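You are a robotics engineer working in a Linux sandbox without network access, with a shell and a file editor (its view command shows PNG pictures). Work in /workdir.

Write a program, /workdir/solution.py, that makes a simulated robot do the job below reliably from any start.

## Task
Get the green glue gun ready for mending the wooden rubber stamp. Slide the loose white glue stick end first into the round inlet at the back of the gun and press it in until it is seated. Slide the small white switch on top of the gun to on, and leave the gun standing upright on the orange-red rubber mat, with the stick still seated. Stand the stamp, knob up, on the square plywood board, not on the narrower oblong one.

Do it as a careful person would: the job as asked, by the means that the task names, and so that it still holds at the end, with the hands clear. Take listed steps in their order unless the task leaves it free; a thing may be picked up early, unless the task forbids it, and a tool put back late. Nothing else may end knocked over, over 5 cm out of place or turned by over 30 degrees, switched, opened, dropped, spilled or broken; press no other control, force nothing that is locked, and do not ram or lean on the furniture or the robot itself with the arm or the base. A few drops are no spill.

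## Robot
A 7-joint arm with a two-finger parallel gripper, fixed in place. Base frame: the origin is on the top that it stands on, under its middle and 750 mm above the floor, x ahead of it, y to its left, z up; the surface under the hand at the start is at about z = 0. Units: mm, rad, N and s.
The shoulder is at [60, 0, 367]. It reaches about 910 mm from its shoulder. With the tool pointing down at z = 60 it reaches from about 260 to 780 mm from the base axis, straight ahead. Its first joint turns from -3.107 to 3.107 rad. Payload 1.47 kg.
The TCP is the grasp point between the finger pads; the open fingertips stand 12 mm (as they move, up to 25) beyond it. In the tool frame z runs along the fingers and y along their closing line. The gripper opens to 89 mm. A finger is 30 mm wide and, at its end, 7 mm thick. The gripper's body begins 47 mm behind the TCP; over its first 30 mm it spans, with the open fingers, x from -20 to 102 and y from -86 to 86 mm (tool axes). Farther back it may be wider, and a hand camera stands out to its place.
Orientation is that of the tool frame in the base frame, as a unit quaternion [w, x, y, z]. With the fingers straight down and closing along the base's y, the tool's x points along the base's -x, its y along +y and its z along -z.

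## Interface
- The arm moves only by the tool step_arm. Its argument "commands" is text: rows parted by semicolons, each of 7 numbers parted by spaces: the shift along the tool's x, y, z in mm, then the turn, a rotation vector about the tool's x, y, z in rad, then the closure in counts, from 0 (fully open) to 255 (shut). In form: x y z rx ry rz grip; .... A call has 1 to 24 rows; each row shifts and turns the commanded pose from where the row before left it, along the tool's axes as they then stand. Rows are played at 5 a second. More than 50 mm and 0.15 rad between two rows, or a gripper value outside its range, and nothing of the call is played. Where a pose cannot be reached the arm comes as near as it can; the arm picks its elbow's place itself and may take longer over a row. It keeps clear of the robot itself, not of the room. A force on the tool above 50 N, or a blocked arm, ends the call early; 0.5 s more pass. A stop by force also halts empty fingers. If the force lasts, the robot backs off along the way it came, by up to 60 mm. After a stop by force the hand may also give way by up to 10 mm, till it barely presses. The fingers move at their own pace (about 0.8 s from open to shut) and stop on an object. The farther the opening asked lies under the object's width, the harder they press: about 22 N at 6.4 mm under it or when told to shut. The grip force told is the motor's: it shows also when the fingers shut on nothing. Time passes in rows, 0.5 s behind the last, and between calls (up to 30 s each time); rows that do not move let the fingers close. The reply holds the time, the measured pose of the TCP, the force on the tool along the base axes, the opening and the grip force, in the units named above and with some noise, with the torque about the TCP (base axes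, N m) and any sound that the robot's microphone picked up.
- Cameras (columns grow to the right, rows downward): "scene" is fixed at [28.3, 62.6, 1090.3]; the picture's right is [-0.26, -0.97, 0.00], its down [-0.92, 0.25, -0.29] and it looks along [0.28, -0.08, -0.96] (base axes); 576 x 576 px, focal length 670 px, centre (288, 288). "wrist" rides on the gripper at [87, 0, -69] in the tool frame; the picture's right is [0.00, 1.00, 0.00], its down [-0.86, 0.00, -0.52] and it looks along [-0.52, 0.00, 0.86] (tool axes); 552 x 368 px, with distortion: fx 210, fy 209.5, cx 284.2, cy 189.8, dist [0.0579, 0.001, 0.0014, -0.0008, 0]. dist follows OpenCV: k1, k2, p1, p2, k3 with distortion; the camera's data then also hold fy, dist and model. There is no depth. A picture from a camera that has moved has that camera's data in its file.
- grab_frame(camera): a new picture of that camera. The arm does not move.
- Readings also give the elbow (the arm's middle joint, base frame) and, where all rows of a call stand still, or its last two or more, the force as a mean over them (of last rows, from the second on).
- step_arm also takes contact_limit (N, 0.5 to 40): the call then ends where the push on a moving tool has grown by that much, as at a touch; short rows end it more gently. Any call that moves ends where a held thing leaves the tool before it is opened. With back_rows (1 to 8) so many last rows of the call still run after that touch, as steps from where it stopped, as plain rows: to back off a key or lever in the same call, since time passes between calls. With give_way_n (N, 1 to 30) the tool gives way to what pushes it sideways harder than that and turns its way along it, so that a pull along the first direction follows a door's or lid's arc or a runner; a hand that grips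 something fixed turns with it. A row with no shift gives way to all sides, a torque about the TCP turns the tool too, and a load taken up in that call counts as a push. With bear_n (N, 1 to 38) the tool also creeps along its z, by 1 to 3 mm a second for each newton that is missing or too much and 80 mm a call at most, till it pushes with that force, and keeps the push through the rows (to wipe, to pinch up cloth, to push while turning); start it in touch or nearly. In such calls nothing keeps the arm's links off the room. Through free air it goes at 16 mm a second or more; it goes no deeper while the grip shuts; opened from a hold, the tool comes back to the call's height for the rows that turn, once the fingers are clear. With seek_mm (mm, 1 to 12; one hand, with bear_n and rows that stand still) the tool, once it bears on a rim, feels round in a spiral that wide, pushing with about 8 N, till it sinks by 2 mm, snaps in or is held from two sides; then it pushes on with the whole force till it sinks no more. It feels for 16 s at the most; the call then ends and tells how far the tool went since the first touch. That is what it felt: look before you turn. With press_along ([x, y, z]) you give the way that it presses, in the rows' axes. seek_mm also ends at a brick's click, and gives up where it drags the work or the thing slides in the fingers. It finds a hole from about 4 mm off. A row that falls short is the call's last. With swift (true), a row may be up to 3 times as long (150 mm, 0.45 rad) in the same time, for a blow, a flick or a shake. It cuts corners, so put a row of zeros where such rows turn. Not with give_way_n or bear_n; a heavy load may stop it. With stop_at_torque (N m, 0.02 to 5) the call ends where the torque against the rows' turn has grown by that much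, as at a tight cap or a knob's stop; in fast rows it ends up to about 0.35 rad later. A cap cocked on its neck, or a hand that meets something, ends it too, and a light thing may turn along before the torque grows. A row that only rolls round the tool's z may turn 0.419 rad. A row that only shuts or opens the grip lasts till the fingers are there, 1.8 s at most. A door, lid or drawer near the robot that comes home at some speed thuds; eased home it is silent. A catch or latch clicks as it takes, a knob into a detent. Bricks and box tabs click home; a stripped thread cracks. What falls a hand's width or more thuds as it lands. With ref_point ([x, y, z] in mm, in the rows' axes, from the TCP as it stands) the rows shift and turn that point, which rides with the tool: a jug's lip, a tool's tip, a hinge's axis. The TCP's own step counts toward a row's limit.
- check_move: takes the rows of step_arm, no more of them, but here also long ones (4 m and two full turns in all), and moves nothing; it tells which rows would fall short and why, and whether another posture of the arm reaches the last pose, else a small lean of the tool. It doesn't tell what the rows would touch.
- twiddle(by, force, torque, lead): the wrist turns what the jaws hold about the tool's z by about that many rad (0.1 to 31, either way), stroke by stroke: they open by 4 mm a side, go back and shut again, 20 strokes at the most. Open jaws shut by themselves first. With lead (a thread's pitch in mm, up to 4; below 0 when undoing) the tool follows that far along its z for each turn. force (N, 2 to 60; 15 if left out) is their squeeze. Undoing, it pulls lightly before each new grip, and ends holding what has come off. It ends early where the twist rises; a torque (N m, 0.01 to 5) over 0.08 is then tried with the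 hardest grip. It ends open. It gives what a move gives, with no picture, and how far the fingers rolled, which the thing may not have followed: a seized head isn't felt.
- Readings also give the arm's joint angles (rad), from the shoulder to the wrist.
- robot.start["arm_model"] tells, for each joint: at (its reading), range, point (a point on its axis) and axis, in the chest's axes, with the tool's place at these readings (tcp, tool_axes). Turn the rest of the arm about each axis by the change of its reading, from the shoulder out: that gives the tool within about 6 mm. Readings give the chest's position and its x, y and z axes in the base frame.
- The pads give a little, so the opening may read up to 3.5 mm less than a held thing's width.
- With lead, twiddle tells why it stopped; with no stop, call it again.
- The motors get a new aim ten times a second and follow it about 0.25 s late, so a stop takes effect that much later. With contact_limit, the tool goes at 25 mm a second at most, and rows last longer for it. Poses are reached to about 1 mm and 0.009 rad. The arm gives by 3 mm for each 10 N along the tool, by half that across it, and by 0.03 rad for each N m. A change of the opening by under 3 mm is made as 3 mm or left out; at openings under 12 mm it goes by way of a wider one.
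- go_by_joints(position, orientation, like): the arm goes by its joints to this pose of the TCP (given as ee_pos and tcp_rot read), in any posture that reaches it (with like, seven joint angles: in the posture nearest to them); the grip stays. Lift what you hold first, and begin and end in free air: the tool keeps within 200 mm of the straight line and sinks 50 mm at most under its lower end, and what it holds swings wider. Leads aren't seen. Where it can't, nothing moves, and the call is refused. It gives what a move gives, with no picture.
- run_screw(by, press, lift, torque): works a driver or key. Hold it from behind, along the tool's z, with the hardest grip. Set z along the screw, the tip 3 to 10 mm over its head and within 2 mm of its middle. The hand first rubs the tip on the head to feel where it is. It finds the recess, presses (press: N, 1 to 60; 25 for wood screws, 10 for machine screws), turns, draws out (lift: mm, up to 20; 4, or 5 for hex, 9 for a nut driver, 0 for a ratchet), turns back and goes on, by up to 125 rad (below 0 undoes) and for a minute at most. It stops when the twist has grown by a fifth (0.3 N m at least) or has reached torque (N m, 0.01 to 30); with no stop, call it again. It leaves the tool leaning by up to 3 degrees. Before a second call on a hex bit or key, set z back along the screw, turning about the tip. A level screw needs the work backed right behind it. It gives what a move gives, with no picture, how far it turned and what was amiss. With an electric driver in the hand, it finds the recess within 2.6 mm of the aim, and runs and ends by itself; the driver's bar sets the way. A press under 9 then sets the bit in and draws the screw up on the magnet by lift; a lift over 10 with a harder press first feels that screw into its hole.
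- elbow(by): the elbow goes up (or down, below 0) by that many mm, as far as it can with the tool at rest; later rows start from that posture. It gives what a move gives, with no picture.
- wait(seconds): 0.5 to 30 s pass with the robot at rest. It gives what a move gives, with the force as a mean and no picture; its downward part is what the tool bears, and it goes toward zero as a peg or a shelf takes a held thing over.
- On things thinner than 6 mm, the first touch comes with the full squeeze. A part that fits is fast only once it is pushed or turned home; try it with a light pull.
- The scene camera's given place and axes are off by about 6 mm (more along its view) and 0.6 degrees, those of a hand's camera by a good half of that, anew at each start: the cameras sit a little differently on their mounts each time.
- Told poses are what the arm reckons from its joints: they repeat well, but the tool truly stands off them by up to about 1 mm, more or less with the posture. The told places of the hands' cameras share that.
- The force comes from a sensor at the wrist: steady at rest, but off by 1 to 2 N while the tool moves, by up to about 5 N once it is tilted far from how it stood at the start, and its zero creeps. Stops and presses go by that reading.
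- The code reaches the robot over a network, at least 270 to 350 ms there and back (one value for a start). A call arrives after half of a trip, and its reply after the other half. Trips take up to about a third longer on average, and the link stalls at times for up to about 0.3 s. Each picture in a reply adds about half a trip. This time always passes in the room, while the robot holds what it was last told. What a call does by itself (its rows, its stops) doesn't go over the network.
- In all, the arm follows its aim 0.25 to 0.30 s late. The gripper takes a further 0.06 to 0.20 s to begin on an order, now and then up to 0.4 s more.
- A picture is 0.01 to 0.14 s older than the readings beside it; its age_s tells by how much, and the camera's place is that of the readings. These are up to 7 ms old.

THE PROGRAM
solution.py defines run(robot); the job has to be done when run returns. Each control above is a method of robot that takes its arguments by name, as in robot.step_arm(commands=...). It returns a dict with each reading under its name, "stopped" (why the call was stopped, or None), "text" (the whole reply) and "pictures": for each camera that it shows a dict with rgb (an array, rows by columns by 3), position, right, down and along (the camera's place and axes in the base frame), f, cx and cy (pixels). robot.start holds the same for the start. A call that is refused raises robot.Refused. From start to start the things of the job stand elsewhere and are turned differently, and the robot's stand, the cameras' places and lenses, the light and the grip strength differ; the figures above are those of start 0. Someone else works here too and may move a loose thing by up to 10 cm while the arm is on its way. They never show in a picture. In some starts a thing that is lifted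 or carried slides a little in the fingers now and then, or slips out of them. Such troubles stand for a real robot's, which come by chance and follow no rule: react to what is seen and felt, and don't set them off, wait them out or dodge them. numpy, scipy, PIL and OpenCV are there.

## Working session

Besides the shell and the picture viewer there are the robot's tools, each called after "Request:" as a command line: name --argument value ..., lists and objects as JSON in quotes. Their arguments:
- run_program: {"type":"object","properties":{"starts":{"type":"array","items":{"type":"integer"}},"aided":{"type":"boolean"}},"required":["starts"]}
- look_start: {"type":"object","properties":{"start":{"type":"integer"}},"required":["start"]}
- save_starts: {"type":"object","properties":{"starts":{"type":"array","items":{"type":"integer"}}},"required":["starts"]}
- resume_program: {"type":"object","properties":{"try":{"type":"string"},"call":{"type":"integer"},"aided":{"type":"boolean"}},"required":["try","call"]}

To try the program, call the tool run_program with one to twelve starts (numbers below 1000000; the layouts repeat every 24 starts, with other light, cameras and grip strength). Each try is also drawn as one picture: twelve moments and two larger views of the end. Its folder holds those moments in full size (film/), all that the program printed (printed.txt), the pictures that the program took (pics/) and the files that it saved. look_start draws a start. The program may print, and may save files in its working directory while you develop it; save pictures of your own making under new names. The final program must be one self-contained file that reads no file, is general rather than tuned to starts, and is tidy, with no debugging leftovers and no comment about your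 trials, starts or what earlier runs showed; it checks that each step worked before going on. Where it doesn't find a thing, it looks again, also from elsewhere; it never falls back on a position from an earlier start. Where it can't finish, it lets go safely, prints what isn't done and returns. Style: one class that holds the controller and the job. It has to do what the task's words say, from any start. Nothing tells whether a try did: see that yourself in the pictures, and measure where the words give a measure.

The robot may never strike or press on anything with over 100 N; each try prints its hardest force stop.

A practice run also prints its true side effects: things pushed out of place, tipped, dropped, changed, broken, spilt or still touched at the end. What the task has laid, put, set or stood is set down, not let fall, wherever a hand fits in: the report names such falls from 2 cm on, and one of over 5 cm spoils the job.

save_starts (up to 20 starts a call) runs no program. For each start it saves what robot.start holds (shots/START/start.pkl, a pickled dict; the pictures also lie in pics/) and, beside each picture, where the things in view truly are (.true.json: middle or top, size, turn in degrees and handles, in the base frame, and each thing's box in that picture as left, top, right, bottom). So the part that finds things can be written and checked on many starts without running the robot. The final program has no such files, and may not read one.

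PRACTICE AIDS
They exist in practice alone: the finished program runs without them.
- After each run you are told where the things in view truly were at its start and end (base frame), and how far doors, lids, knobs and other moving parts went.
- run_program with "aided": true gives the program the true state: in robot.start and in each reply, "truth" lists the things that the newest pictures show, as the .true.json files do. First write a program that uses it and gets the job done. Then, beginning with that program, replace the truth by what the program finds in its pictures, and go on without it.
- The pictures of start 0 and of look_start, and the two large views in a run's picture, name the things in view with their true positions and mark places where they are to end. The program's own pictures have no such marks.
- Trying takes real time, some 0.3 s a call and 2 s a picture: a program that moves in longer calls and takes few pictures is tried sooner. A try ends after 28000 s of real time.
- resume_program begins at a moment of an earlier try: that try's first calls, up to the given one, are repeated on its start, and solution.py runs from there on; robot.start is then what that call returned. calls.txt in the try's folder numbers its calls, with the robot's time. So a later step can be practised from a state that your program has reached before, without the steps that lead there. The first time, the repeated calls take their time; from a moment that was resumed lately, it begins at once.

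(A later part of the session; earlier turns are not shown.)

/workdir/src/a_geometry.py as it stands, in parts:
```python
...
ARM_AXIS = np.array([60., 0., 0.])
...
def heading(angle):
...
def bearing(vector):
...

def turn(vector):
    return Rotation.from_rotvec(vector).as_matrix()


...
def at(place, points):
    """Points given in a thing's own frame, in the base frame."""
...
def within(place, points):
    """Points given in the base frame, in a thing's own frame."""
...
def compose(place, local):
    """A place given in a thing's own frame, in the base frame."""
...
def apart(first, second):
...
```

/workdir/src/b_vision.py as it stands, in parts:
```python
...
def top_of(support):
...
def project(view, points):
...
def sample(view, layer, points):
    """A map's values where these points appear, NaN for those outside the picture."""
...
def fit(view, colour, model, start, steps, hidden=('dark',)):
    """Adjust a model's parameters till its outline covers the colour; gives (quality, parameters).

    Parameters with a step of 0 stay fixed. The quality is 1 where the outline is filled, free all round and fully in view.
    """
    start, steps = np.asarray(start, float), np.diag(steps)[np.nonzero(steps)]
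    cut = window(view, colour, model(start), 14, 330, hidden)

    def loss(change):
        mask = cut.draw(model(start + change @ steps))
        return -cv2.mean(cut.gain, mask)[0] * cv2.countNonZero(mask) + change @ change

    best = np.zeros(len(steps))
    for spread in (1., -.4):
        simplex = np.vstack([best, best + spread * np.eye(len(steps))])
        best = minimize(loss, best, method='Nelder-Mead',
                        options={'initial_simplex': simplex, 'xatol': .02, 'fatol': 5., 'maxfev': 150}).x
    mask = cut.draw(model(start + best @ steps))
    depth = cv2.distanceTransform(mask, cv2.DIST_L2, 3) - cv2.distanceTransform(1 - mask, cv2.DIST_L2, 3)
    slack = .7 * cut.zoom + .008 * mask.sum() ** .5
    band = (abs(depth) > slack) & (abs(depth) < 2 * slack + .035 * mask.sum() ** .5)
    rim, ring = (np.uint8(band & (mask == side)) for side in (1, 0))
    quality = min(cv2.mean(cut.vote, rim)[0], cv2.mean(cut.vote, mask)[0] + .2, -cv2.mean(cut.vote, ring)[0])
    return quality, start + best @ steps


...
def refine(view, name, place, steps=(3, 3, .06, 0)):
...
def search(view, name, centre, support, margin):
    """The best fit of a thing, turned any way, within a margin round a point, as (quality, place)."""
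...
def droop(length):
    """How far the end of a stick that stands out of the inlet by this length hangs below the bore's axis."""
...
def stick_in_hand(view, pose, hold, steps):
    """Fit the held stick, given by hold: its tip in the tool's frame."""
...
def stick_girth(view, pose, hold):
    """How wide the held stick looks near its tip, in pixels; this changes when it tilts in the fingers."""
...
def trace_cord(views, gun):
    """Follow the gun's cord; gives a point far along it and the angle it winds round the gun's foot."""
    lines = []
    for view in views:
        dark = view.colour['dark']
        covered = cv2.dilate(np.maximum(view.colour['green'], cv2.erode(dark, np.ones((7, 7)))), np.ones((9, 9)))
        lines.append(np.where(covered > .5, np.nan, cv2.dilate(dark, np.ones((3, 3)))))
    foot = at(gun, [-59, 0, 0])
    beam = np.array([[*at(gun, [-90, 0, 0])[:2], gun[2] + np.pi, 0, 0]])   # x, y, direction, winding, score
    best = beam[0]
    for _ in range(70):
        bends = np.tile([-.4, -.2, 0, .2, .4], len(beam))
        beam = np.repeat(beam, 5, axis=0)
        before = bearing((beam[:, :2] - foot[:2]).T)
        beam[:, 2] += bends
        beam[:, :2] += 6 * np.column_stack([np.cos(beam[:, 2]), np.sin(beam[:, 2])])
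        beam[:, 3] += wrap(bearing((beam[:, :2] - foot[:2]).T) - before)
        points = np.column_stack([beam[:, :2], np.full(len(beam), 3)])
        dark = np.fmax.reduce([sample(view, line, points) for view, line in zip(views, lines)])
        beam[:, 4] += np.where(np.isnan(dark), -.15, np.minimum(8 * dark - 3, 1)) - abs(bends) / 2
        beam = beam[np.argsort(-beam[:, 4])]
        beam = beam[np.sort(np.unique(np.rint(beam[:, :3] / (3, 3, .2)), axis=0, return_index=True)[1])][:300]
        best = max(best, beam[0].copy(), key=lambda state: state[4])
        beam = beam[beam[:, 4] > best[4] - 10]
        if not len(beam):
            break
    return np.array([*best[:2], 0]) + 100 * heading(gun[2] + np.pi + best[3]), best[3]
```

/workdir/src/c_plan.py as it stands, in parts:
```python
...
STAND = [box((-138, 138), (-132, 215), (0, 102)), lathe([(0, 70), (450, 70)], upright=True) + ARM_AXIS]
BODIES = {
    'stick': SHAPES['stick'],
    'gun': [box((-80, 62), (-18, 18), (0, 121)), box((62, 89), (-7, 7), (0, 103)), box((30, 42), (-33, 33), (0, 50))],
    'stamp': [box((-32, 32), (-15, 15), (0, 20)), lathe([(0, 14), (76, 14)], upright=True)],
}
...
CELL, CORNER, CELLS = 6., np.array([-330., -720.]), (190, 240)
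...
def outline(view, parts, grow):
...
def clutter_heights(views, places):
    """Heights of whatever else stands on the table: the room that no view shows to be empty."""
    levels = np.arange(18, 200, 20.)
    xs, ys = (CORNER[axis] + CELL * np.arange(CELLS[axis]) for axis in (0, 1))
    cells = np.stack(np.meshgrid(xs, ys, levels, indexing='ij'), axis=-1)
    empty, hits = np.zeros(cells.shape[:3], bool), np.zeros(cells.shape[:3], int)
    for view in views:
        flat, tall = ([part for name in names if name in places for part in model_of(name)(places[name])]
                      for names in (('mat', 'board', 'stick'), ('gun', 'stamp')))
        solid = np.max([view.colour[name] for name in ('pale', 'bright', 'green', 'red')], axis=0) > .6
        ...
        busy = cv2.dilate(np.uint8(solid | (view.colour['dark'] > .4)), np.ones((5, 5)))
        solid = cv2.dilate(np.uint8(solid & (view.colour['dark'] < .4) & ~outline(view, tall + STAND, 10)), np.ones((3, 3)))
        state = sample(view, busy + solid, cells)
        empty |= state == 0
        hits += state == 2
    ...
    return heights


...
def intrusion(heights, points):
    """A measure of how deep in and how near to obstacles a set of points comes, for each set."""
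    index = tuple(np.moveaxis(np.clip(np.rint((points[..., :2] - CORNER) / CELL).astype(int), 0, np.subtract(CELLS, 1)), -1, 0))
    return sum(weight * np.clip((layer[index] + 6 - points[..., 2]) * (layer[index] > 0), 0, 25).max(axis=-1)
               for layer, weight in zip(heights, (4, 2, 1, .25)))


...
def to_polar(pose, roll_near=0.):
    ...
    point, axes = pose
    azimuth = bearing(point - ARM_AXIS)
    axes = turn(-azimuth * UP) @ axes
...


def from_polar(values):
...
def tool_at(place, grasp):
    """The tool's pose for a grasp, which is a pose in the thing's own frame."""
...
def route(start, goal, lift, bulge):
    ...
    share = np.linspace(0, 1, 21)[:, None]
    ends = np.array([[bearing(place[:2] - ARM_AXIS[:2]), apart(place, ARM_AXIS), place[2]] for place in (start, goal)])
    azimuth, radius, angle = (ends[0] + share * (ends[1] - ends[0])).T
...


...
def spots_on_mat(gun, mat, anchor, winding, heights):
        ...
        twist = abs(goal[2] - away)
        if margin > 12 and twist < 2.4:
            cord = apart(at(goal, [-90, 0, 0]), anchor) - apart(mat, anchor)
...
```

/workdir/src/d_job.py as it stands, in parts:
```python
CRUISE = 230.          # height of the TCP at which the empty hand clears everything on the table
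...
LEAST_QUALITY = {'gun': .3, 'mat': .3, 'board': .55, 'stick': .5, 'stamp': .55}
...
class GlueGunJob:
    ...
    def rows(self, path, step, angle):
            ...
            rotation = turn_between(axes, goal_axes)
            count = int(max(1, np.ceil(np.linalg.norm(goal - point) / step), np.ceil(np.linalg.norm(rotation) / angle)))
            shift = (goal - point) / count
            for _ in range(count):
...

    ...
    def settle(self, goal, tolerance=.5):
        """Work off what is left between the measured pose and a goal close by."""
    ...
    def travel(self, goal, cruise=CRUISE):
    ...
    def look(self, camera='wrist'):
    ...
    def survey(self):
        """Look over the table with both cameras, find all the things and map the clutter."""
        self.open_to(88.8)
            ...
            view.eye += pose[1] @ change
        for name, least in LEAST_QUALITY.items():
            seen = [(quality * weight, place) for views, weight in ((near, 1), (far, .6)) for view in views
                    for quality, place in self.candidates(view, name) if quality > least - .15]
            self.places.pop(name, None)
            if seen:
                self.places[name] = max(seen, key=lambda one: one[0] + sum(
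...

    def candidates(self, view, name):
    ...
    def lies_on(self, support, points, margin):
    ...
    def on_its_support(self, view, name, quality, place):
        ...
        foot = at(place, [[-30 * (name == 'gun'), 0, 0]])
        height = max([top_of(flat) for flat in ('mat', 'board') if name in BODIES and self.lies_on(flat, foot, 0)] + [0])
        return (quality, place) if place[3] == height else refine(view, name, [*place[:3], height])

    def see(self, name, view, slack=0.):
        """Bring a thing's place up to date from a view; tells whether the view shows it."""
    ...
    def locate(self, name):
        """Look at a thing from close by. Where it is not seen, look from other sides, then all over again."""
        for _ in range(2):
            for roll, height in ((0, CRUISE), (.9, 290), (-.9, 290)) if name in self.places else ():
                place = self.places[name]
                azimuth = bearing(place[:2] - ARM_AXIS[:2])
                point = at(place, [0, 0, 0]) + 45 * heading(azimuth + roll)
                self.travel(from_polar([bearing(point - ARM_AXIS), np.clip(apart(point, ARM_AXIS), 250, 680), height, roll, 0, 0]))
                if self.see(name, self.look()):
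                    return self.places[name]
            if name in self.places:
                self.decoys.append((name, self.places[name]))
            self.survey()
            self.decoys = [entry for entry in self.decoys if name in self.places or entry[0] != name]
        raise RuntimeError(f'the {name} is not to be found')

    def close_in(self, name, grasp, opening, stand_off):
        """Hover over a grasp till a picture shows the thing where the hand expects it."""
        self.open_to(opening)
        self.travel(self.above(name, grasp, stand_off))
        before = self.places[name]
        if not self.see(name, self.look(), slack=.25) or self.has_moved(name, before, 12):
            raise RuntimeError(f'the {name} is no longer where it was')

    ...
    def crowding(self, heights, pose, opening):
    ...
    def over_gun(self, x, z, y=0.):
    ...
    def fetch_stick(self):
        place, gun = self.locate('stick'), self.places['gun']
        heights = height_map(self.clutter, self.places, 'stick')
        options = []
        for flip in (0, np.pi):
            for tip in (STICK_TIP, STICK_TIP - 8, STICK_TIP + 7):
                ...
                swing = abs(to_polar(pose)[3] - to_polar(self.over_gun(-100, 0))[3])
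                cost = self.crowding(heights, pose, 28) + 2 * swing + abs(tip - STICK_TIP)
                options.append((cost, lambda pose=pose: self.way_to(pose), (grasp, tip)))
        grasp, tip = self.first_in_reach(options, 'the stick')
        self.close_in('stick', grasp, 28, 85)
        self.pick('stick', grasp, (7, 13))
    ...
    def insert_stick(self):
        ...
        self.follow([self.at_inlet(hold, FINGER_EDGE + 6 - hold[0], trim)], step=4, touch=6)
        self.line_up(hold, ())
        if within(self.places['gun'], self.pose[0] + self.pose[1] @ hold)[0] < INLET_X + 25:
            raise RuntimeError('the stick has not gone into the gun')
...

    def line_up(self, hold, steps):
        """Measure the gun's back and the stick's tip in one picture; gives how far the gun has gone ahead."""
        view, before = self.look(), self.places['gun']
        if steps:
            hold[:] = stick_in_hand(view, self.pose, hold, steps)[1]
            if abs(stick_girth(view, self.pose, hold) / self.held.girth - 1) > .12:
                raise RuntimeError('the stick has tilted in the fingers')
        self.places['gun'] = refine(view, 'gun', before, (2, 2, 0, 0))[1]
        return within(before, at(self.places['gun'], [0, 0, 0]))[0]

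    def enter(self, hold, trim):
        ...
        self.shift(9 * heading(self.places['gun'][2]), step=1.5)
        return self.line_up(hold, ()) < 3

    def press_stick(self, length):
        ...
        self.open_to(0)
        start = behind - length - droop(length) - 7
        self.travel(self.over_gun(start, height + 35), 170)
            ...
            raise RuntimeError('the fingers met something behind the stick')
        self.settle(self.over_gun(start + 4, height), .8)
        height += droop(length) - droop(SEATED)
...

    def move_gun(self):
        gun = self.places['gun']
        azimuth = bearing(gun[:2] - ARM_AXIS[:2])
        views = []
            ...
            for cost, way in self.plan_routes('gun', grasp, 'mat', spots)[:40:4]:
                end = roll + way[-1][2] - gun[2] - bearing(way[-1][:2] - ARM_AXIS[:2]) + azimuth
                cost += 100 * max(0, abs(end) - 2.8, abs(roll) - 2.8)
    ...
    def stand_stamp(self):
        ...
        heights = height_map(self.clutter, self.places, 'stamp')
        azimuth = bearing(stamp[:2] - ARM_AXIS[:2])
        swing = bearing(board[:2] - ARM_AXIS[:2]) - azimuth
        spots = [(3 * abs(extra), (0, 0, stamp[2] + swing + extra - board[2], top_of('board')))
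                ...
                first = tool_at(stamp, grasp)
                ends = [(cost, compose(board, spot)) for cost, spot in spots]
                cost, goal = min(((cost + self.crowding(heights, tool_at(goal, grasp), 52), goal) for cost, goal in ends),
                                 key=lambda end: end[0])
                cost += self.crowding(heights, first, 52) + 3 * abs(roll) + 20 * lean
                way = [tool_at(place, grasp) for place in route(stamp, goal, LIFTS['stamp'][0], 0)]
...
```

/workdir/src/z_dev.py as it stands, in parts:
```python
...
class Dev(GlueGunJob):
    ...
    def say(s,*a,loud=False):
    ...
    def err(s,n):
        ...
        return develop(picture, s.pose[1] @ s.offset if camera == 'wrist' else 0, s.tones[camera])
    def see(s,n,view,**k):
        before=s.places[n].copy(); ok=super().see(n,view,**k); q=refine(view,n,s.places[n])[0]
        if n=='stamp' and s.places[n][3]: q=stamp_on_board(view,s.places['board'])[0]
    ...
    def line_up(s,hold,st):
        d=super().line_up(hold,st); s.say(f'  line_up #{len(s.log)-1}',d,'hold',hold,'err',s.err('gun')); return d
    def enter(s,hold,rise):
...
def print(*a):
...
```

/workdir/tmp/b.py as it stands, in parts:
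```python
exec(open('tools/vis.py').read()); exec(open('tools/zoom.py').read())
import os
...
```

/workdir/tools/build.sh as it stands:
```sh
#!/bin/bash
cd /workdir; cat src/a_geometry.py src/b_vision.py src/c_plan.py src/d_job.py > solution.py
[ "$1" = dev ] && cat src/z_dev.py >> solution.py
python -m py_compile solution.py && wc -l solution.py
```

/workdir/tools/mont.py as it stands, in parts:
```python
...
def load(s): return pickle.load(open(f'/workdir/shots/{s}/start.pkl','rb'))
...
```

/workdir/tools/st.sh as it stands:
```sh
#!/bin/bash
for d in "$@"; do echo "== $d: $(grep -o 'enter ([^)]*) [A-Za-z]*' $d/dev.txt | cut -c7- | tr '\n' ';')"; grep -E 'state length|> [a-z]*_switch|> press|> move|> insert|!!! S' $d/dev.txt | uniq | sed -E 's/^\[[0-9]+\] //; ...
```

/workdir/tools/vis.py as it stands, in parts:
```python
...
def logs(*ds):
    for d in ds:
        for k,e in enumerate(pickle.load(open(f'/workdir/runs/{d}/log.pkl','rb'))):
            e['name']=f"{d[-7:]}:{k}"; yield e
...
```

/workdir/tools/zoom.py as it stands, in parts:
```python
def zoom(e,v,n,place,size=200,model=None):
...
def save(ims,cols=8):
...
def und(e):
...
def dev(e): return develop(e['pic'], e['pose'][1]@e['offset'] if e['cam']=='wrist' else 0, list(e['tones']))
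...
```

View /workdir/tmp/f.png

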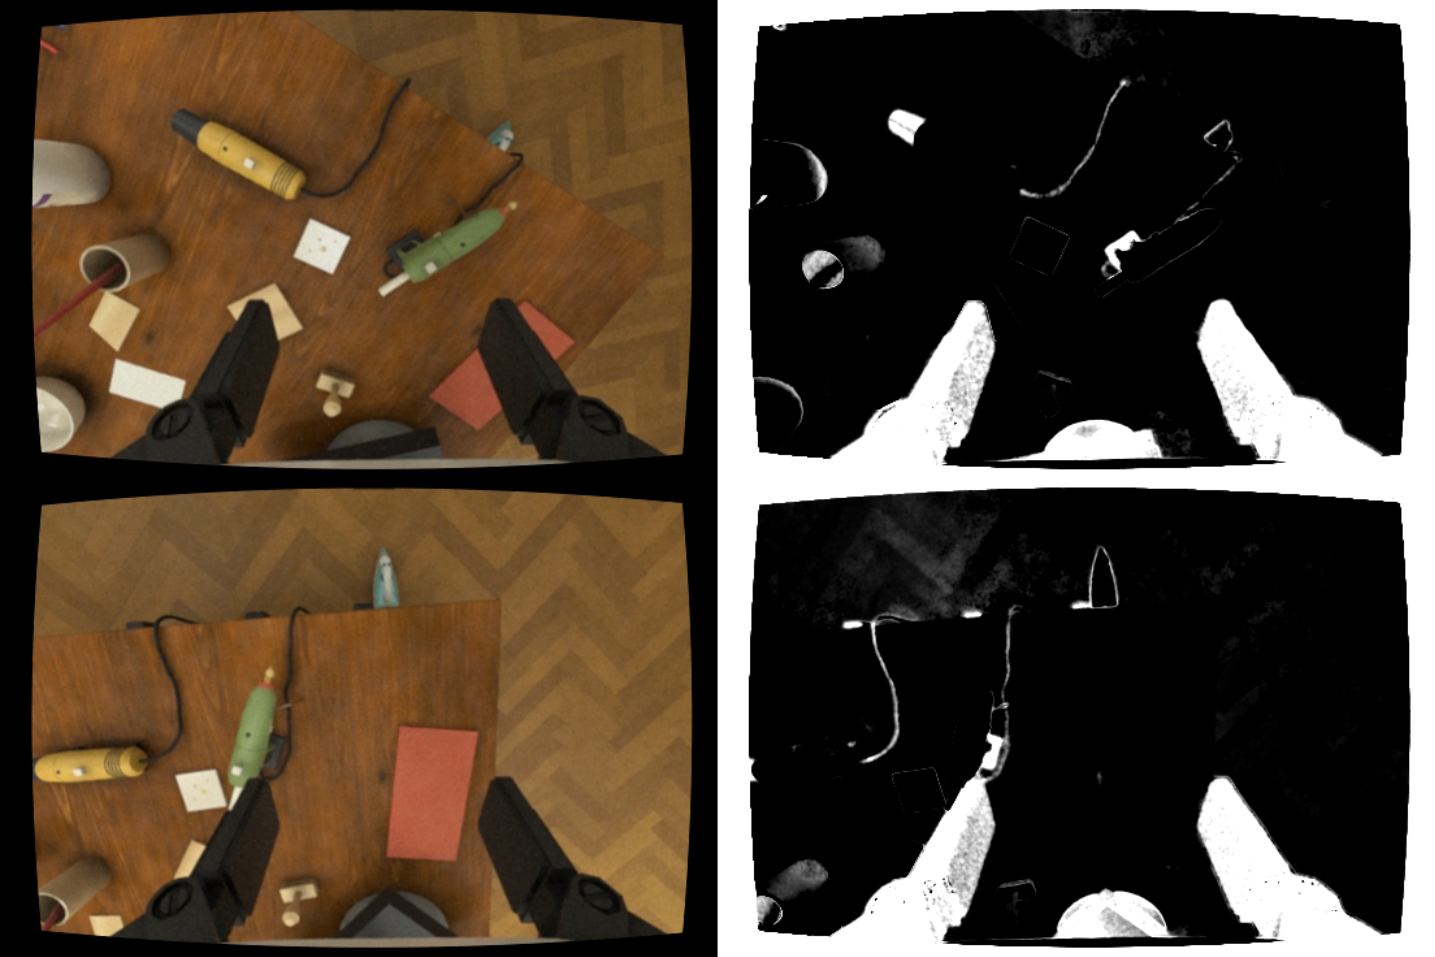

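```bash
cd /workdir && python - <<'E'
def rep(a,b,n=1):
    global s
    assert s.count(a)==n,(a,s.count(a)); s=s.replace(a,b)
p='src/b_vision.py'; s=open(p).read()
rep('''        beam = beam[np.argsort(-beam[:, 4])]
''','''        beam[:, 4] -= 3 * (abs(within(gun, points)[:, :2] - (-59, 0)) < (27, 19)).all(axis=1)
        beam[:, 4] -= 5 * (abs(beam[:, 2] - gun[2] - np.pi) > 4.4)
        beam = beam[np.argsort(-beam[:, 4])]
''')
open(p,'w').write(s)
p='src/c_plan.py'; s=open(p).read()
rep("if margin > 12 and twist < 2.4:","if margin > 12:")
open(p,'w').write(s)
E
cat > tmp/a.py <<'E'
exec(open('tools/vis.py').read()); exec(open('tools/zoom.py').read())
import os
if not os.path.exists('tmp/cord.pkl'):
    C=[]
    for d in sorted(glob.glob('runs/02[2-7]_*')):
        if not os.path.exists(d+'/log.pkl'): continue
        L=pickle.load(open(d+'/log.pkl','rb')); ks=[k for k,e in enumerate(L) if e['name']=='move_gun']
        if ks: C.append((d[14:],L[ks[0]],L[ks[0]+1]))
    pickle.dump(C,open('tmp/cord.pkl','wb'))
C=pickle.load(open('tmp/cord.pkl','rb')); ims=[]
for n,a,b in sorted(C,key=lambda c:int(c[0])%24):
    g=a['places']['gun']; vs=[dev(a),dev(b)]; anc,w=trace_cord(vs,g)
    xs,ys=np.meshgrid(np.arange(-300,300,2.5),np.arange(300,-300,-2.5)); P=at(g,np.stack([xs,ys,0*xs+3],-1))
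    px=project(vs[1],P).astype(np.float32); im=cv2.remap(und(b),px[...,0],px[...,1],cv2.INTER_LINEAR)
    q=within(g,anc-100*heading(g[2]+np.pi+w)); cv2.circle(im,(int((q[0]+300)/2.5),int((300-q[1])/2.5)),4,(0,255,255),1)
    cv2.putText(im,f'{n} {np.degrees(w):.0f}',(2,14),0,.5,(255,255,255),1); ims.append(im)
save(ims,8)
E
python tmp/a.py
```

```text
(no output)
```

View /workdir/tmp/f.png

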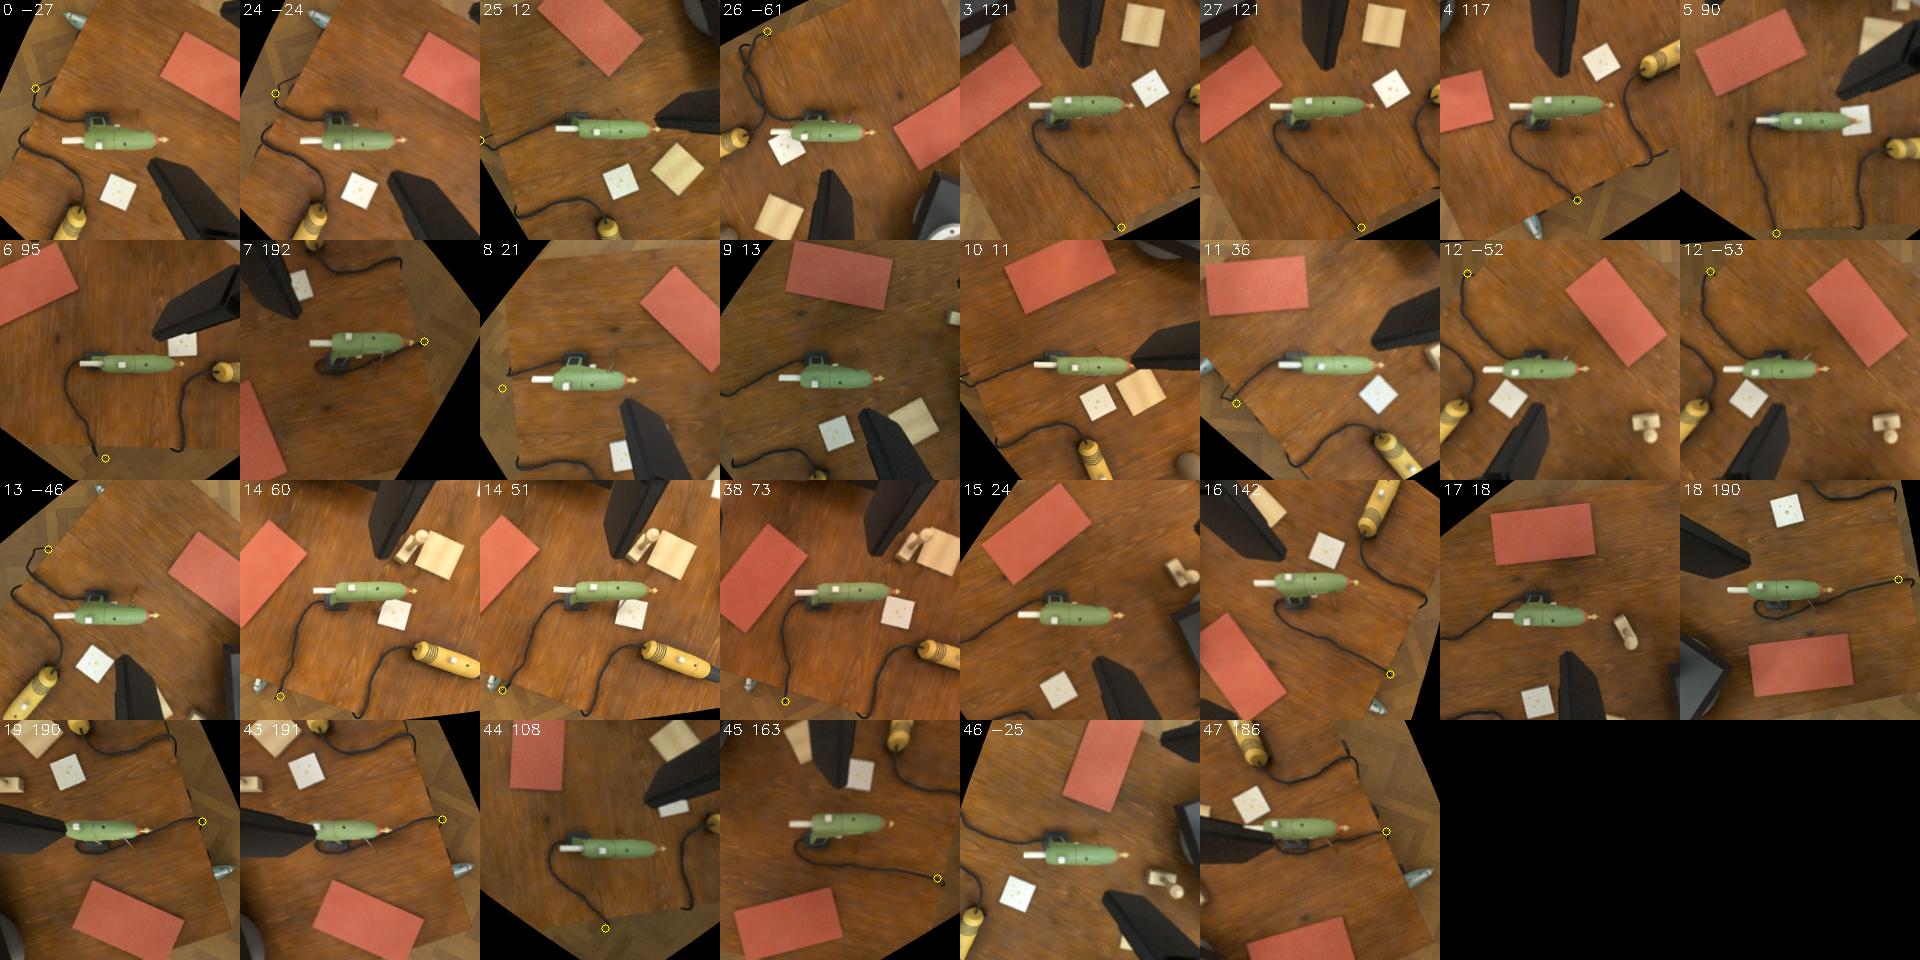

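```bash
cd /workdir && grep -m1 -A16 'picked gun' runs/026_start10/dev.txt | cut -c1-170; cat > tmp/a.py <<'E'
exec(open('tools/vis.py').read())
for d in ('026_start10',):
  for k,e in enumerate(logs(d)):
    if e['held']=='gun' and k<33:
        T=e['truth']; print(k,T['glue gun']['centre'],T['glue gun']['yaw'],T['glue gun'].get('tilt'),T['hot melt stick']['centre'],e['pose'][0])
E
python tmp/a.py
```

```text
[184]   picked gun 29.7 [ 438.8 -118.2   86.9] polar [-0.9  0.  -0. ] j [ 0.2  0.3 -0.5  2.5  0.4  0.4  0.6]
[184]   inhand #26 gun [-45.4  -0.2  30.9] tilt 0 op 29.7
[184]   plan the way to the mat checks 1 cost 21.4 lift 19.0 turn 24.6 from [422.  -78.4] mid [ 332.8 -165.4] to [ 231.2 -205.6]
[186]   inhand #27 gun [-45.6   0.7  30.7] tilt 0 op 29.7 F [0.4, -0.2, -3.2] keep 0.99
[188]   inhand #28 gun [-46.   -0.1  30.5] tilt 0 op 29.7 F [0.0, 0.1, -2.5] keep 0.99
[190]   inhand #29 gun [-46.    0.3  31.1] tilt 0 op 29.7 F [0.5, -0.1, -2.6] keep 0.99
[193]   inhand #30 gun [-43.6   1.5  50.9] tilt 0 op 29.9 F [0.6, 1.0, 2.4] keep 0.75
[193]   slid 29.9 [ 397.1 -169.5  107. ]
[194]    reply [ 396.2 -169.2  107.2] F [0.6, -0.1, -2.8] op 29.9 stopped in row 2: the force on the tool changed by as much as was aske []
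!!! Setback: the gun has slid in the fingers.
[199] > recover
[199]   unwind [ 0.2 -0.  -0.7  2.6 -0.1  0.6  0.6]
[210]   see #31 gun True q=0.95 shift 0.8 err [ 1.1 -0.1 -0.1]
[210] state length 55.5 true 56.9 switch 9.8 true 9.0 tilt 0
[210] > press_stick
[230]   see #32 gun True q=0.95 shift 4.0 err [ 1.4  0.  -0. ]
[230] state length 42.1 true 43.5 switch 9.9 true 9.0 tilt 0
26 [422.0, -76.0, 56.0] 112.0 0 [447.0, -140.0, 94.0] [ 438.8 -118.2   86.9]
27 [420.0, -76.0, 75.0] 112.0 0 [445.0, -140.0, 113.0] [ 437.7 -117.9  105.8]
28 [407.0, -94.0, 76.0] 114.0 0 [434.0, -158.0, 114.0] [ 425.7 -136.   106.5]
29 [391.0, -113.0, 75.0] 116.0 0 [421.0, -175.0, 113.0] [ 411.6 -154.   106.3]
30 [375.0, -132.0, 56.0] 119.0 0 [414.0, -205.0, 94.0] [ 397.1 -169.5  107. ]
```

```bash
cd /workdir && python - <<'E'
import re,glob,collections
Q=collections.defaultdict(list)
for d in sorted(glob.glob('runs/02[2-7]_*/dev.txt')):
    L=open(d).read().split('\n')
    for i,l in enumerate(L):
        m=re.search(r'see #(\d+) (\w+) (\w+) q=([-\d.]+)',l)
        if m:
            kind='held' if 'inhand #'+m[1] in L[i-1] else 'close' if 'plan the' in L[i-1] else 'loc'
            Q[m[2],kind].append((float(m[4]),d[14:-8]+':'+m[1]))
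for k,v in sorted(Q.items()):
    v.sort(); print(k,len(v),'median',v[len(v)//2][0],v[:6])
E
```

```text
('board', 'held') 29 median 0.8 [(0.5, '18:47'), (0.58, '12:39'), (0.58, '7:50'), (0.62, '13:44'), (0.64, '9:39'), (0.67, '44:48')]
('board', 'loc') 67 median 1.0 [(0.8, '7:51'), (0.86, '13:45'), (0.86, '9:40'), (0.87, '38:42'), (0.87, '3:42'), (0.87, '46:44')]
('gun', 'close') 31 median 0.78 [(0.62, '5:22'), (0.69, '38:23'), (0.7, '14:46'), (0.7, '14:53'), (0.7, '14:62'), (0.72, '6:25')]
('gun', 'held') 32 median 0.78 [(0.63, '14:40'), (0.68, '11:12'), (0.68, '43:12'), (0.69, '19:12'), (0.7, '24:12'), (0.72, '18:12')]
('gun', 'loc') 268 median 0.93 [(0.79, '43:18'), (0.79, '47:17'), (0.8, '43:17'), (0.8, '47:23'), (0.8, '47:35'), (0.8, '47:59')]
('mat', 'held') 29 median 0.54 [(0.25, '11:35'), (0.28, '16:40'), (0.28, '18:42'), (0.28, '19:40'), (0.29, '13:39'), (0.3, '43:42')]
('mat', 'loc') 48 median 0.96 [(0.62, '14:45'), (0.8, '14:61'), (0.81, '11:21'), (0.81, '14:52'), (0.9, '24:22'), (0.92, '43:22')]
('stamp', 'close') 29 median 0.92 [(0.46, '9:38'), (0.59, '7:49'), (0.61, '5:38'), (0.7, '46:42'), (0.71, '47:89'), (0.73, '18:46')]
('stamp', 'loc') 67 median 0.85 [(0.61, '6:44'), (0.62, '27:53'), (0.64, '10:53'), (0.66, '15:41'), (0.69, '3:43'), (0.7, '0:45')]
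('stick', 'close') 38 median 0.82 [(0.25, '14:32'), (0.52, '14:11'), (0.65, '45:10'), (0.67, '14:10'), (0.68, '11:10'), (0.7, '8:10')]
('stick', 'loc') 39 median 0.83 [(0.46, '14:30'), (0.54, '14:10'), (0.54, '14:9'), (0.6, '10:12'), (0.62, '14:31'), (0.66, '38:9')]
```

```bash
cd /workdir && python - <<'E'
def rep(a,b,n=1):
    global s
    assert s.count(a)==n,(a,s.count(a)); s=s.replace(a,b)
p='src/d_job.py'; s=open(p).read()
rep('''        """Look over the table with both cameras, find all the things and map the clutter."""''','''        """Look over the table with both cameras, find the things that have no place and map the clutter."""''')
rep('''        for name, least in LEAST_QUALITY.items():
            seen = [(quality * weight, place) for views, weight in ((near, 1), (far, .6)) for view in views
                    for quality, place in self.candidates(view, name) if quality > least - .15]
            self.places.pop(name, None)
''','''        for name in [name for name in LEAST_QUALITY if name not in self.places]:
            seen = [(quality * weight, place) for views, weight in ((near, 1), (far, .6)) for view in views
                    for quality, place in self.candidates(view, name) if quality > LEAST_QUALITY[name] - .15]
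''')
rep('''            for roll, height in ((0, CRUISE), (.9, 290), (-.9, 290)) if name in self.places else ():
                place = self.places[name]
                azimuth = bearing(place[:2] - ARM_AXIS[:2])
                point = at(place, [0, 0, 0]) + 45 * heading(azimuth + roll)
                self.travel(from_polar([bearing(point - ARM_AXIS), np.clip(apart(point, ARM_AXIS), 250, 680), height, roll, 0, 0]))
                if self.see(name, self.look()):
                    return self.places[name]
            if name in self.places:
                self.decoys.append((name, self.places[name]))
            self.survey()
            self.decoys = [entry for entry in self.decoys if name in self.places or entry[0] != name]
        raise RuntimeError(f'the {name} is not to be found')
''','''            if name in self.places:
                place = self.places[name]
                for roll, height, slack in ((0, CRUISE, 0), (.9, 290, .05), (-.9, 290, .1)):
                    point = at(place, [0, 0, 0]) + 45 * heading(azimuth_of(place) + roll)
                    radius = np.clip(apart(point, ARM_AXIS), 250, 680)
                    self.travel(from_polar([azimuth_of(point), radius, height, roll, 0, 0]))
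                    if self.see(name, self.look(), slack):
                        return self.places[name]
                self.decoys.append((name, self.places.pop(name)))
            self.survey()
            self.decoys = [entry for entry in self.decoys if name in self.places or entry[0] != name]
        raise RuntimeError(f'the {name} is not to be found')
''')
rep('''    def line_up(self, hold, steps):
        """Measure the gun's back and the stick's tip in one picture; gives how far the gun has gone ahead."""
        view, before = self.look(), self.places['gun']
        if steps:
            hold[:] = stick_in_hand(view, self.pose, hold, steps)[1]
            if abs(stick_girth(view, self.pose, hold) / self.held.girth - 1) > .12:
                raise RuntimeError('the stick has tilted in the fingers')
        self.places['gun'] = refine(view, 'gun', before, (2, 2, 0, 0))[1]
        return within(before, at(self.places['gun'], [0, 0, 0]))[0]
''','''    def sight_gun(self, view):
        """Fit the gun's back from close by; gives how far the gun has gone ahead."""
        before = self.places['gun']
        self.places['gun'] = refine(view, 'gun', before, (2, 2, 0, 0))[1]
        return within(before, at(self.places['gun'], [0, 0, 0]))[0]

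    def line_up(self, hold, steps):
        """Measure the stick's tip and the gun's back in one picture."""
        view = self.look()
        hold[:] = stick_in_hand(view, self.pose, hold, steps)[1]
        if abs(stick_girth(view, self.pose, hold) / self.held.girth - 1) > .12:
            raise RuntimeError('the stick has tilted in the fingers')
        self.sight_gun(view)
''')
rep("return self.line_up(hold, ()) < 3","return self.sight_gun(self.look()) < 3")
rep("        self.line_up(hold, ())\n","        self.sight_gun(self.look())\n")
rep("start = behind - length - droop(length) - 7","start = behind - length - droop(length) - 12")
rep("self.settle(self.over_gun(start + 4, height), .8)","self.settle(self.over_gun(start + 3, height), .8)")
rep("cost = self.crowding(heights, pose, 28) + 2 * swing","cost = self.crowding(heights, pose, 24) + 2 * swing")
rep("self.close_in('stick', grasp, 28, 85)","self.close_in('stick', grasp, 24, 85)")
rep("azimuth = bearing(gun[:2] - ARM_AXIS[:2])","azimuth = azimuth_of(gun)")
rep("bearing(way[-1][:2] - ARM_AXIS[:2])","azimuth_of(way[-1])")
rep("azimuth = bearing(stamp[:2] - ARM_AXIS[:2])","azimuth = azimuth_of(stamp)")
rep("bearing(board[:2] - ARM_AXIS[:2])","azimuth_of(board)")
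rep("place, gun = self.locate('stick'), self.places['gun']","place = self.locate('stick')")
rep('''            count = int(max(1, np.ceil(np.linalg.norm(goal - point) / step), np.ceil(np.linalg.norm(rotation) / angle)))
''','''            count = int(np.ceil(max(1, np.linalg.norm(goal - point) / step, np.linalg.norm(rotation) / angle)))
''')
rep('''        height = max([top_of(flat) for flat in ('mat', 'board') if name in BODIES and self.lies_on(flat, foot, 0)] + [0])
''','''        supports = ('mat', 'board') if name in BODIES else ()
        height = max((top_of(flat) for flat in supports if self.lies_on(flat, foot, 0)), default=0)
''')
rep('''                ends = [(cost, compose(board, spot)) for cost, spot in spots]
                cost, goal = min(((cost + self.crowding(heights, tool_at(goal, grasp), 52), goal) for cost, goal in ends),
                                 key=lambda end: end[0])
''','''                cost, goal = min(((cost + self.crowding(heights, tool_at(goal, grasp), 52), goal)
                                  for cost, goal in goals), key=lambda entry: entry[0])
''')
rep('''        options = []
        for roll in (0, .6,''','''        goals = [(cost, compose(board, spot)) for cost, spot in spots]
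        options = []
        for roll in (0, .6,''')
open(p,'w').write(s)
p='src/a_geometry.py'; s=open(p).read()
rep('''def turn(vector):''','''def azimuth_of(point):
    return bearing(point[:2] - ARM_AXIS[:2])


def turn(vector):''')
open(p,'w').write(s)
p='src/c_plan.py'; s=open(p).read()
rep("azimuth = bearing(point - ARM_AXIS)","azimuth = azimuth_of(point)")
rep("[[bearing(place[:2] - ARM_AXIS[:2]), apart(place, ARM_AXIS), place[2]]","[[azimuth_of(place), apart(place, ARM_AXIS), place[2]]")
rep('''        solid = cv2.dilate(np.uint8(solid & (view.colour['dark'] < .4) & ~outline(view, tall + STAND, 10)), np.ones((3, 3)))
        state = sample(view, busy + solid, cells)
''','''        solid &= (view.colour['dark'] < .4) & ~outline(view, tall + STAND, 10)
        state = sample(view, busy + cv2.dilate(np.uint8(solid), np.ones((3, 3))), cells)
''')
rep('''    index = tuple(np.moveaxis(np.clip(np.rint((points[..., :2] - CORNER) / CELL).astype(int), 0, np.subtract(CELLS, 1)), -1, 0))
''','''    cells = np.clip(np.rint((points[..., :2] - CORNER) / CELL).astype(int), 0, np.subtract(CELLS, 1))
    index = cells[..., 0], cells[..., 1]
''')
open(p,'w').write(s)
p='src/b_vision.py'; s=open(p).read()
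rep('''    Parameters with a step of 0 stay fixed. The quality is 1 where the outline is filled, free all round and fully in view.
''','''    Parameters with a step of 0 stay fixed. The quality is 1 for an outline that is filled, free and fully in view.
''')
open(p,'w').write(s)
p='src/z_dev.py'; s=open(p).read()
rep('''        d=super().line_up(hold,st); s.say(f'  line_up #{len(s.log)-1}',d,'hold',hold,'err',s.err('gun')); return d''','''        super().line_up(hold,st); s.say(f'  line_up #{len(s.log)-1}','hold',hold,'err',s.err('gun'))
    def sight_gun(s,v):
        d=super().sight_gun(v); s.say('    gun went',float(d)); return d''')
rep("def see(s,n,view,**k):","def see(s,n,view,*a,**k):")
rep("super().see(n,view,**k)","super().see(n,view,*a,**k)")
open(p,'w').write(s)
E
tools/build.sh; awk 'length>120{print FILENAME": "FNR": "length}' solution.py; python -m pyflakes solution.py 2>&1 | head; tools/build.sh dev
```

```text
1091 solution.py
solution.py: 238: 121
python3.13: No module named pyflakes
1176 solution.py
```

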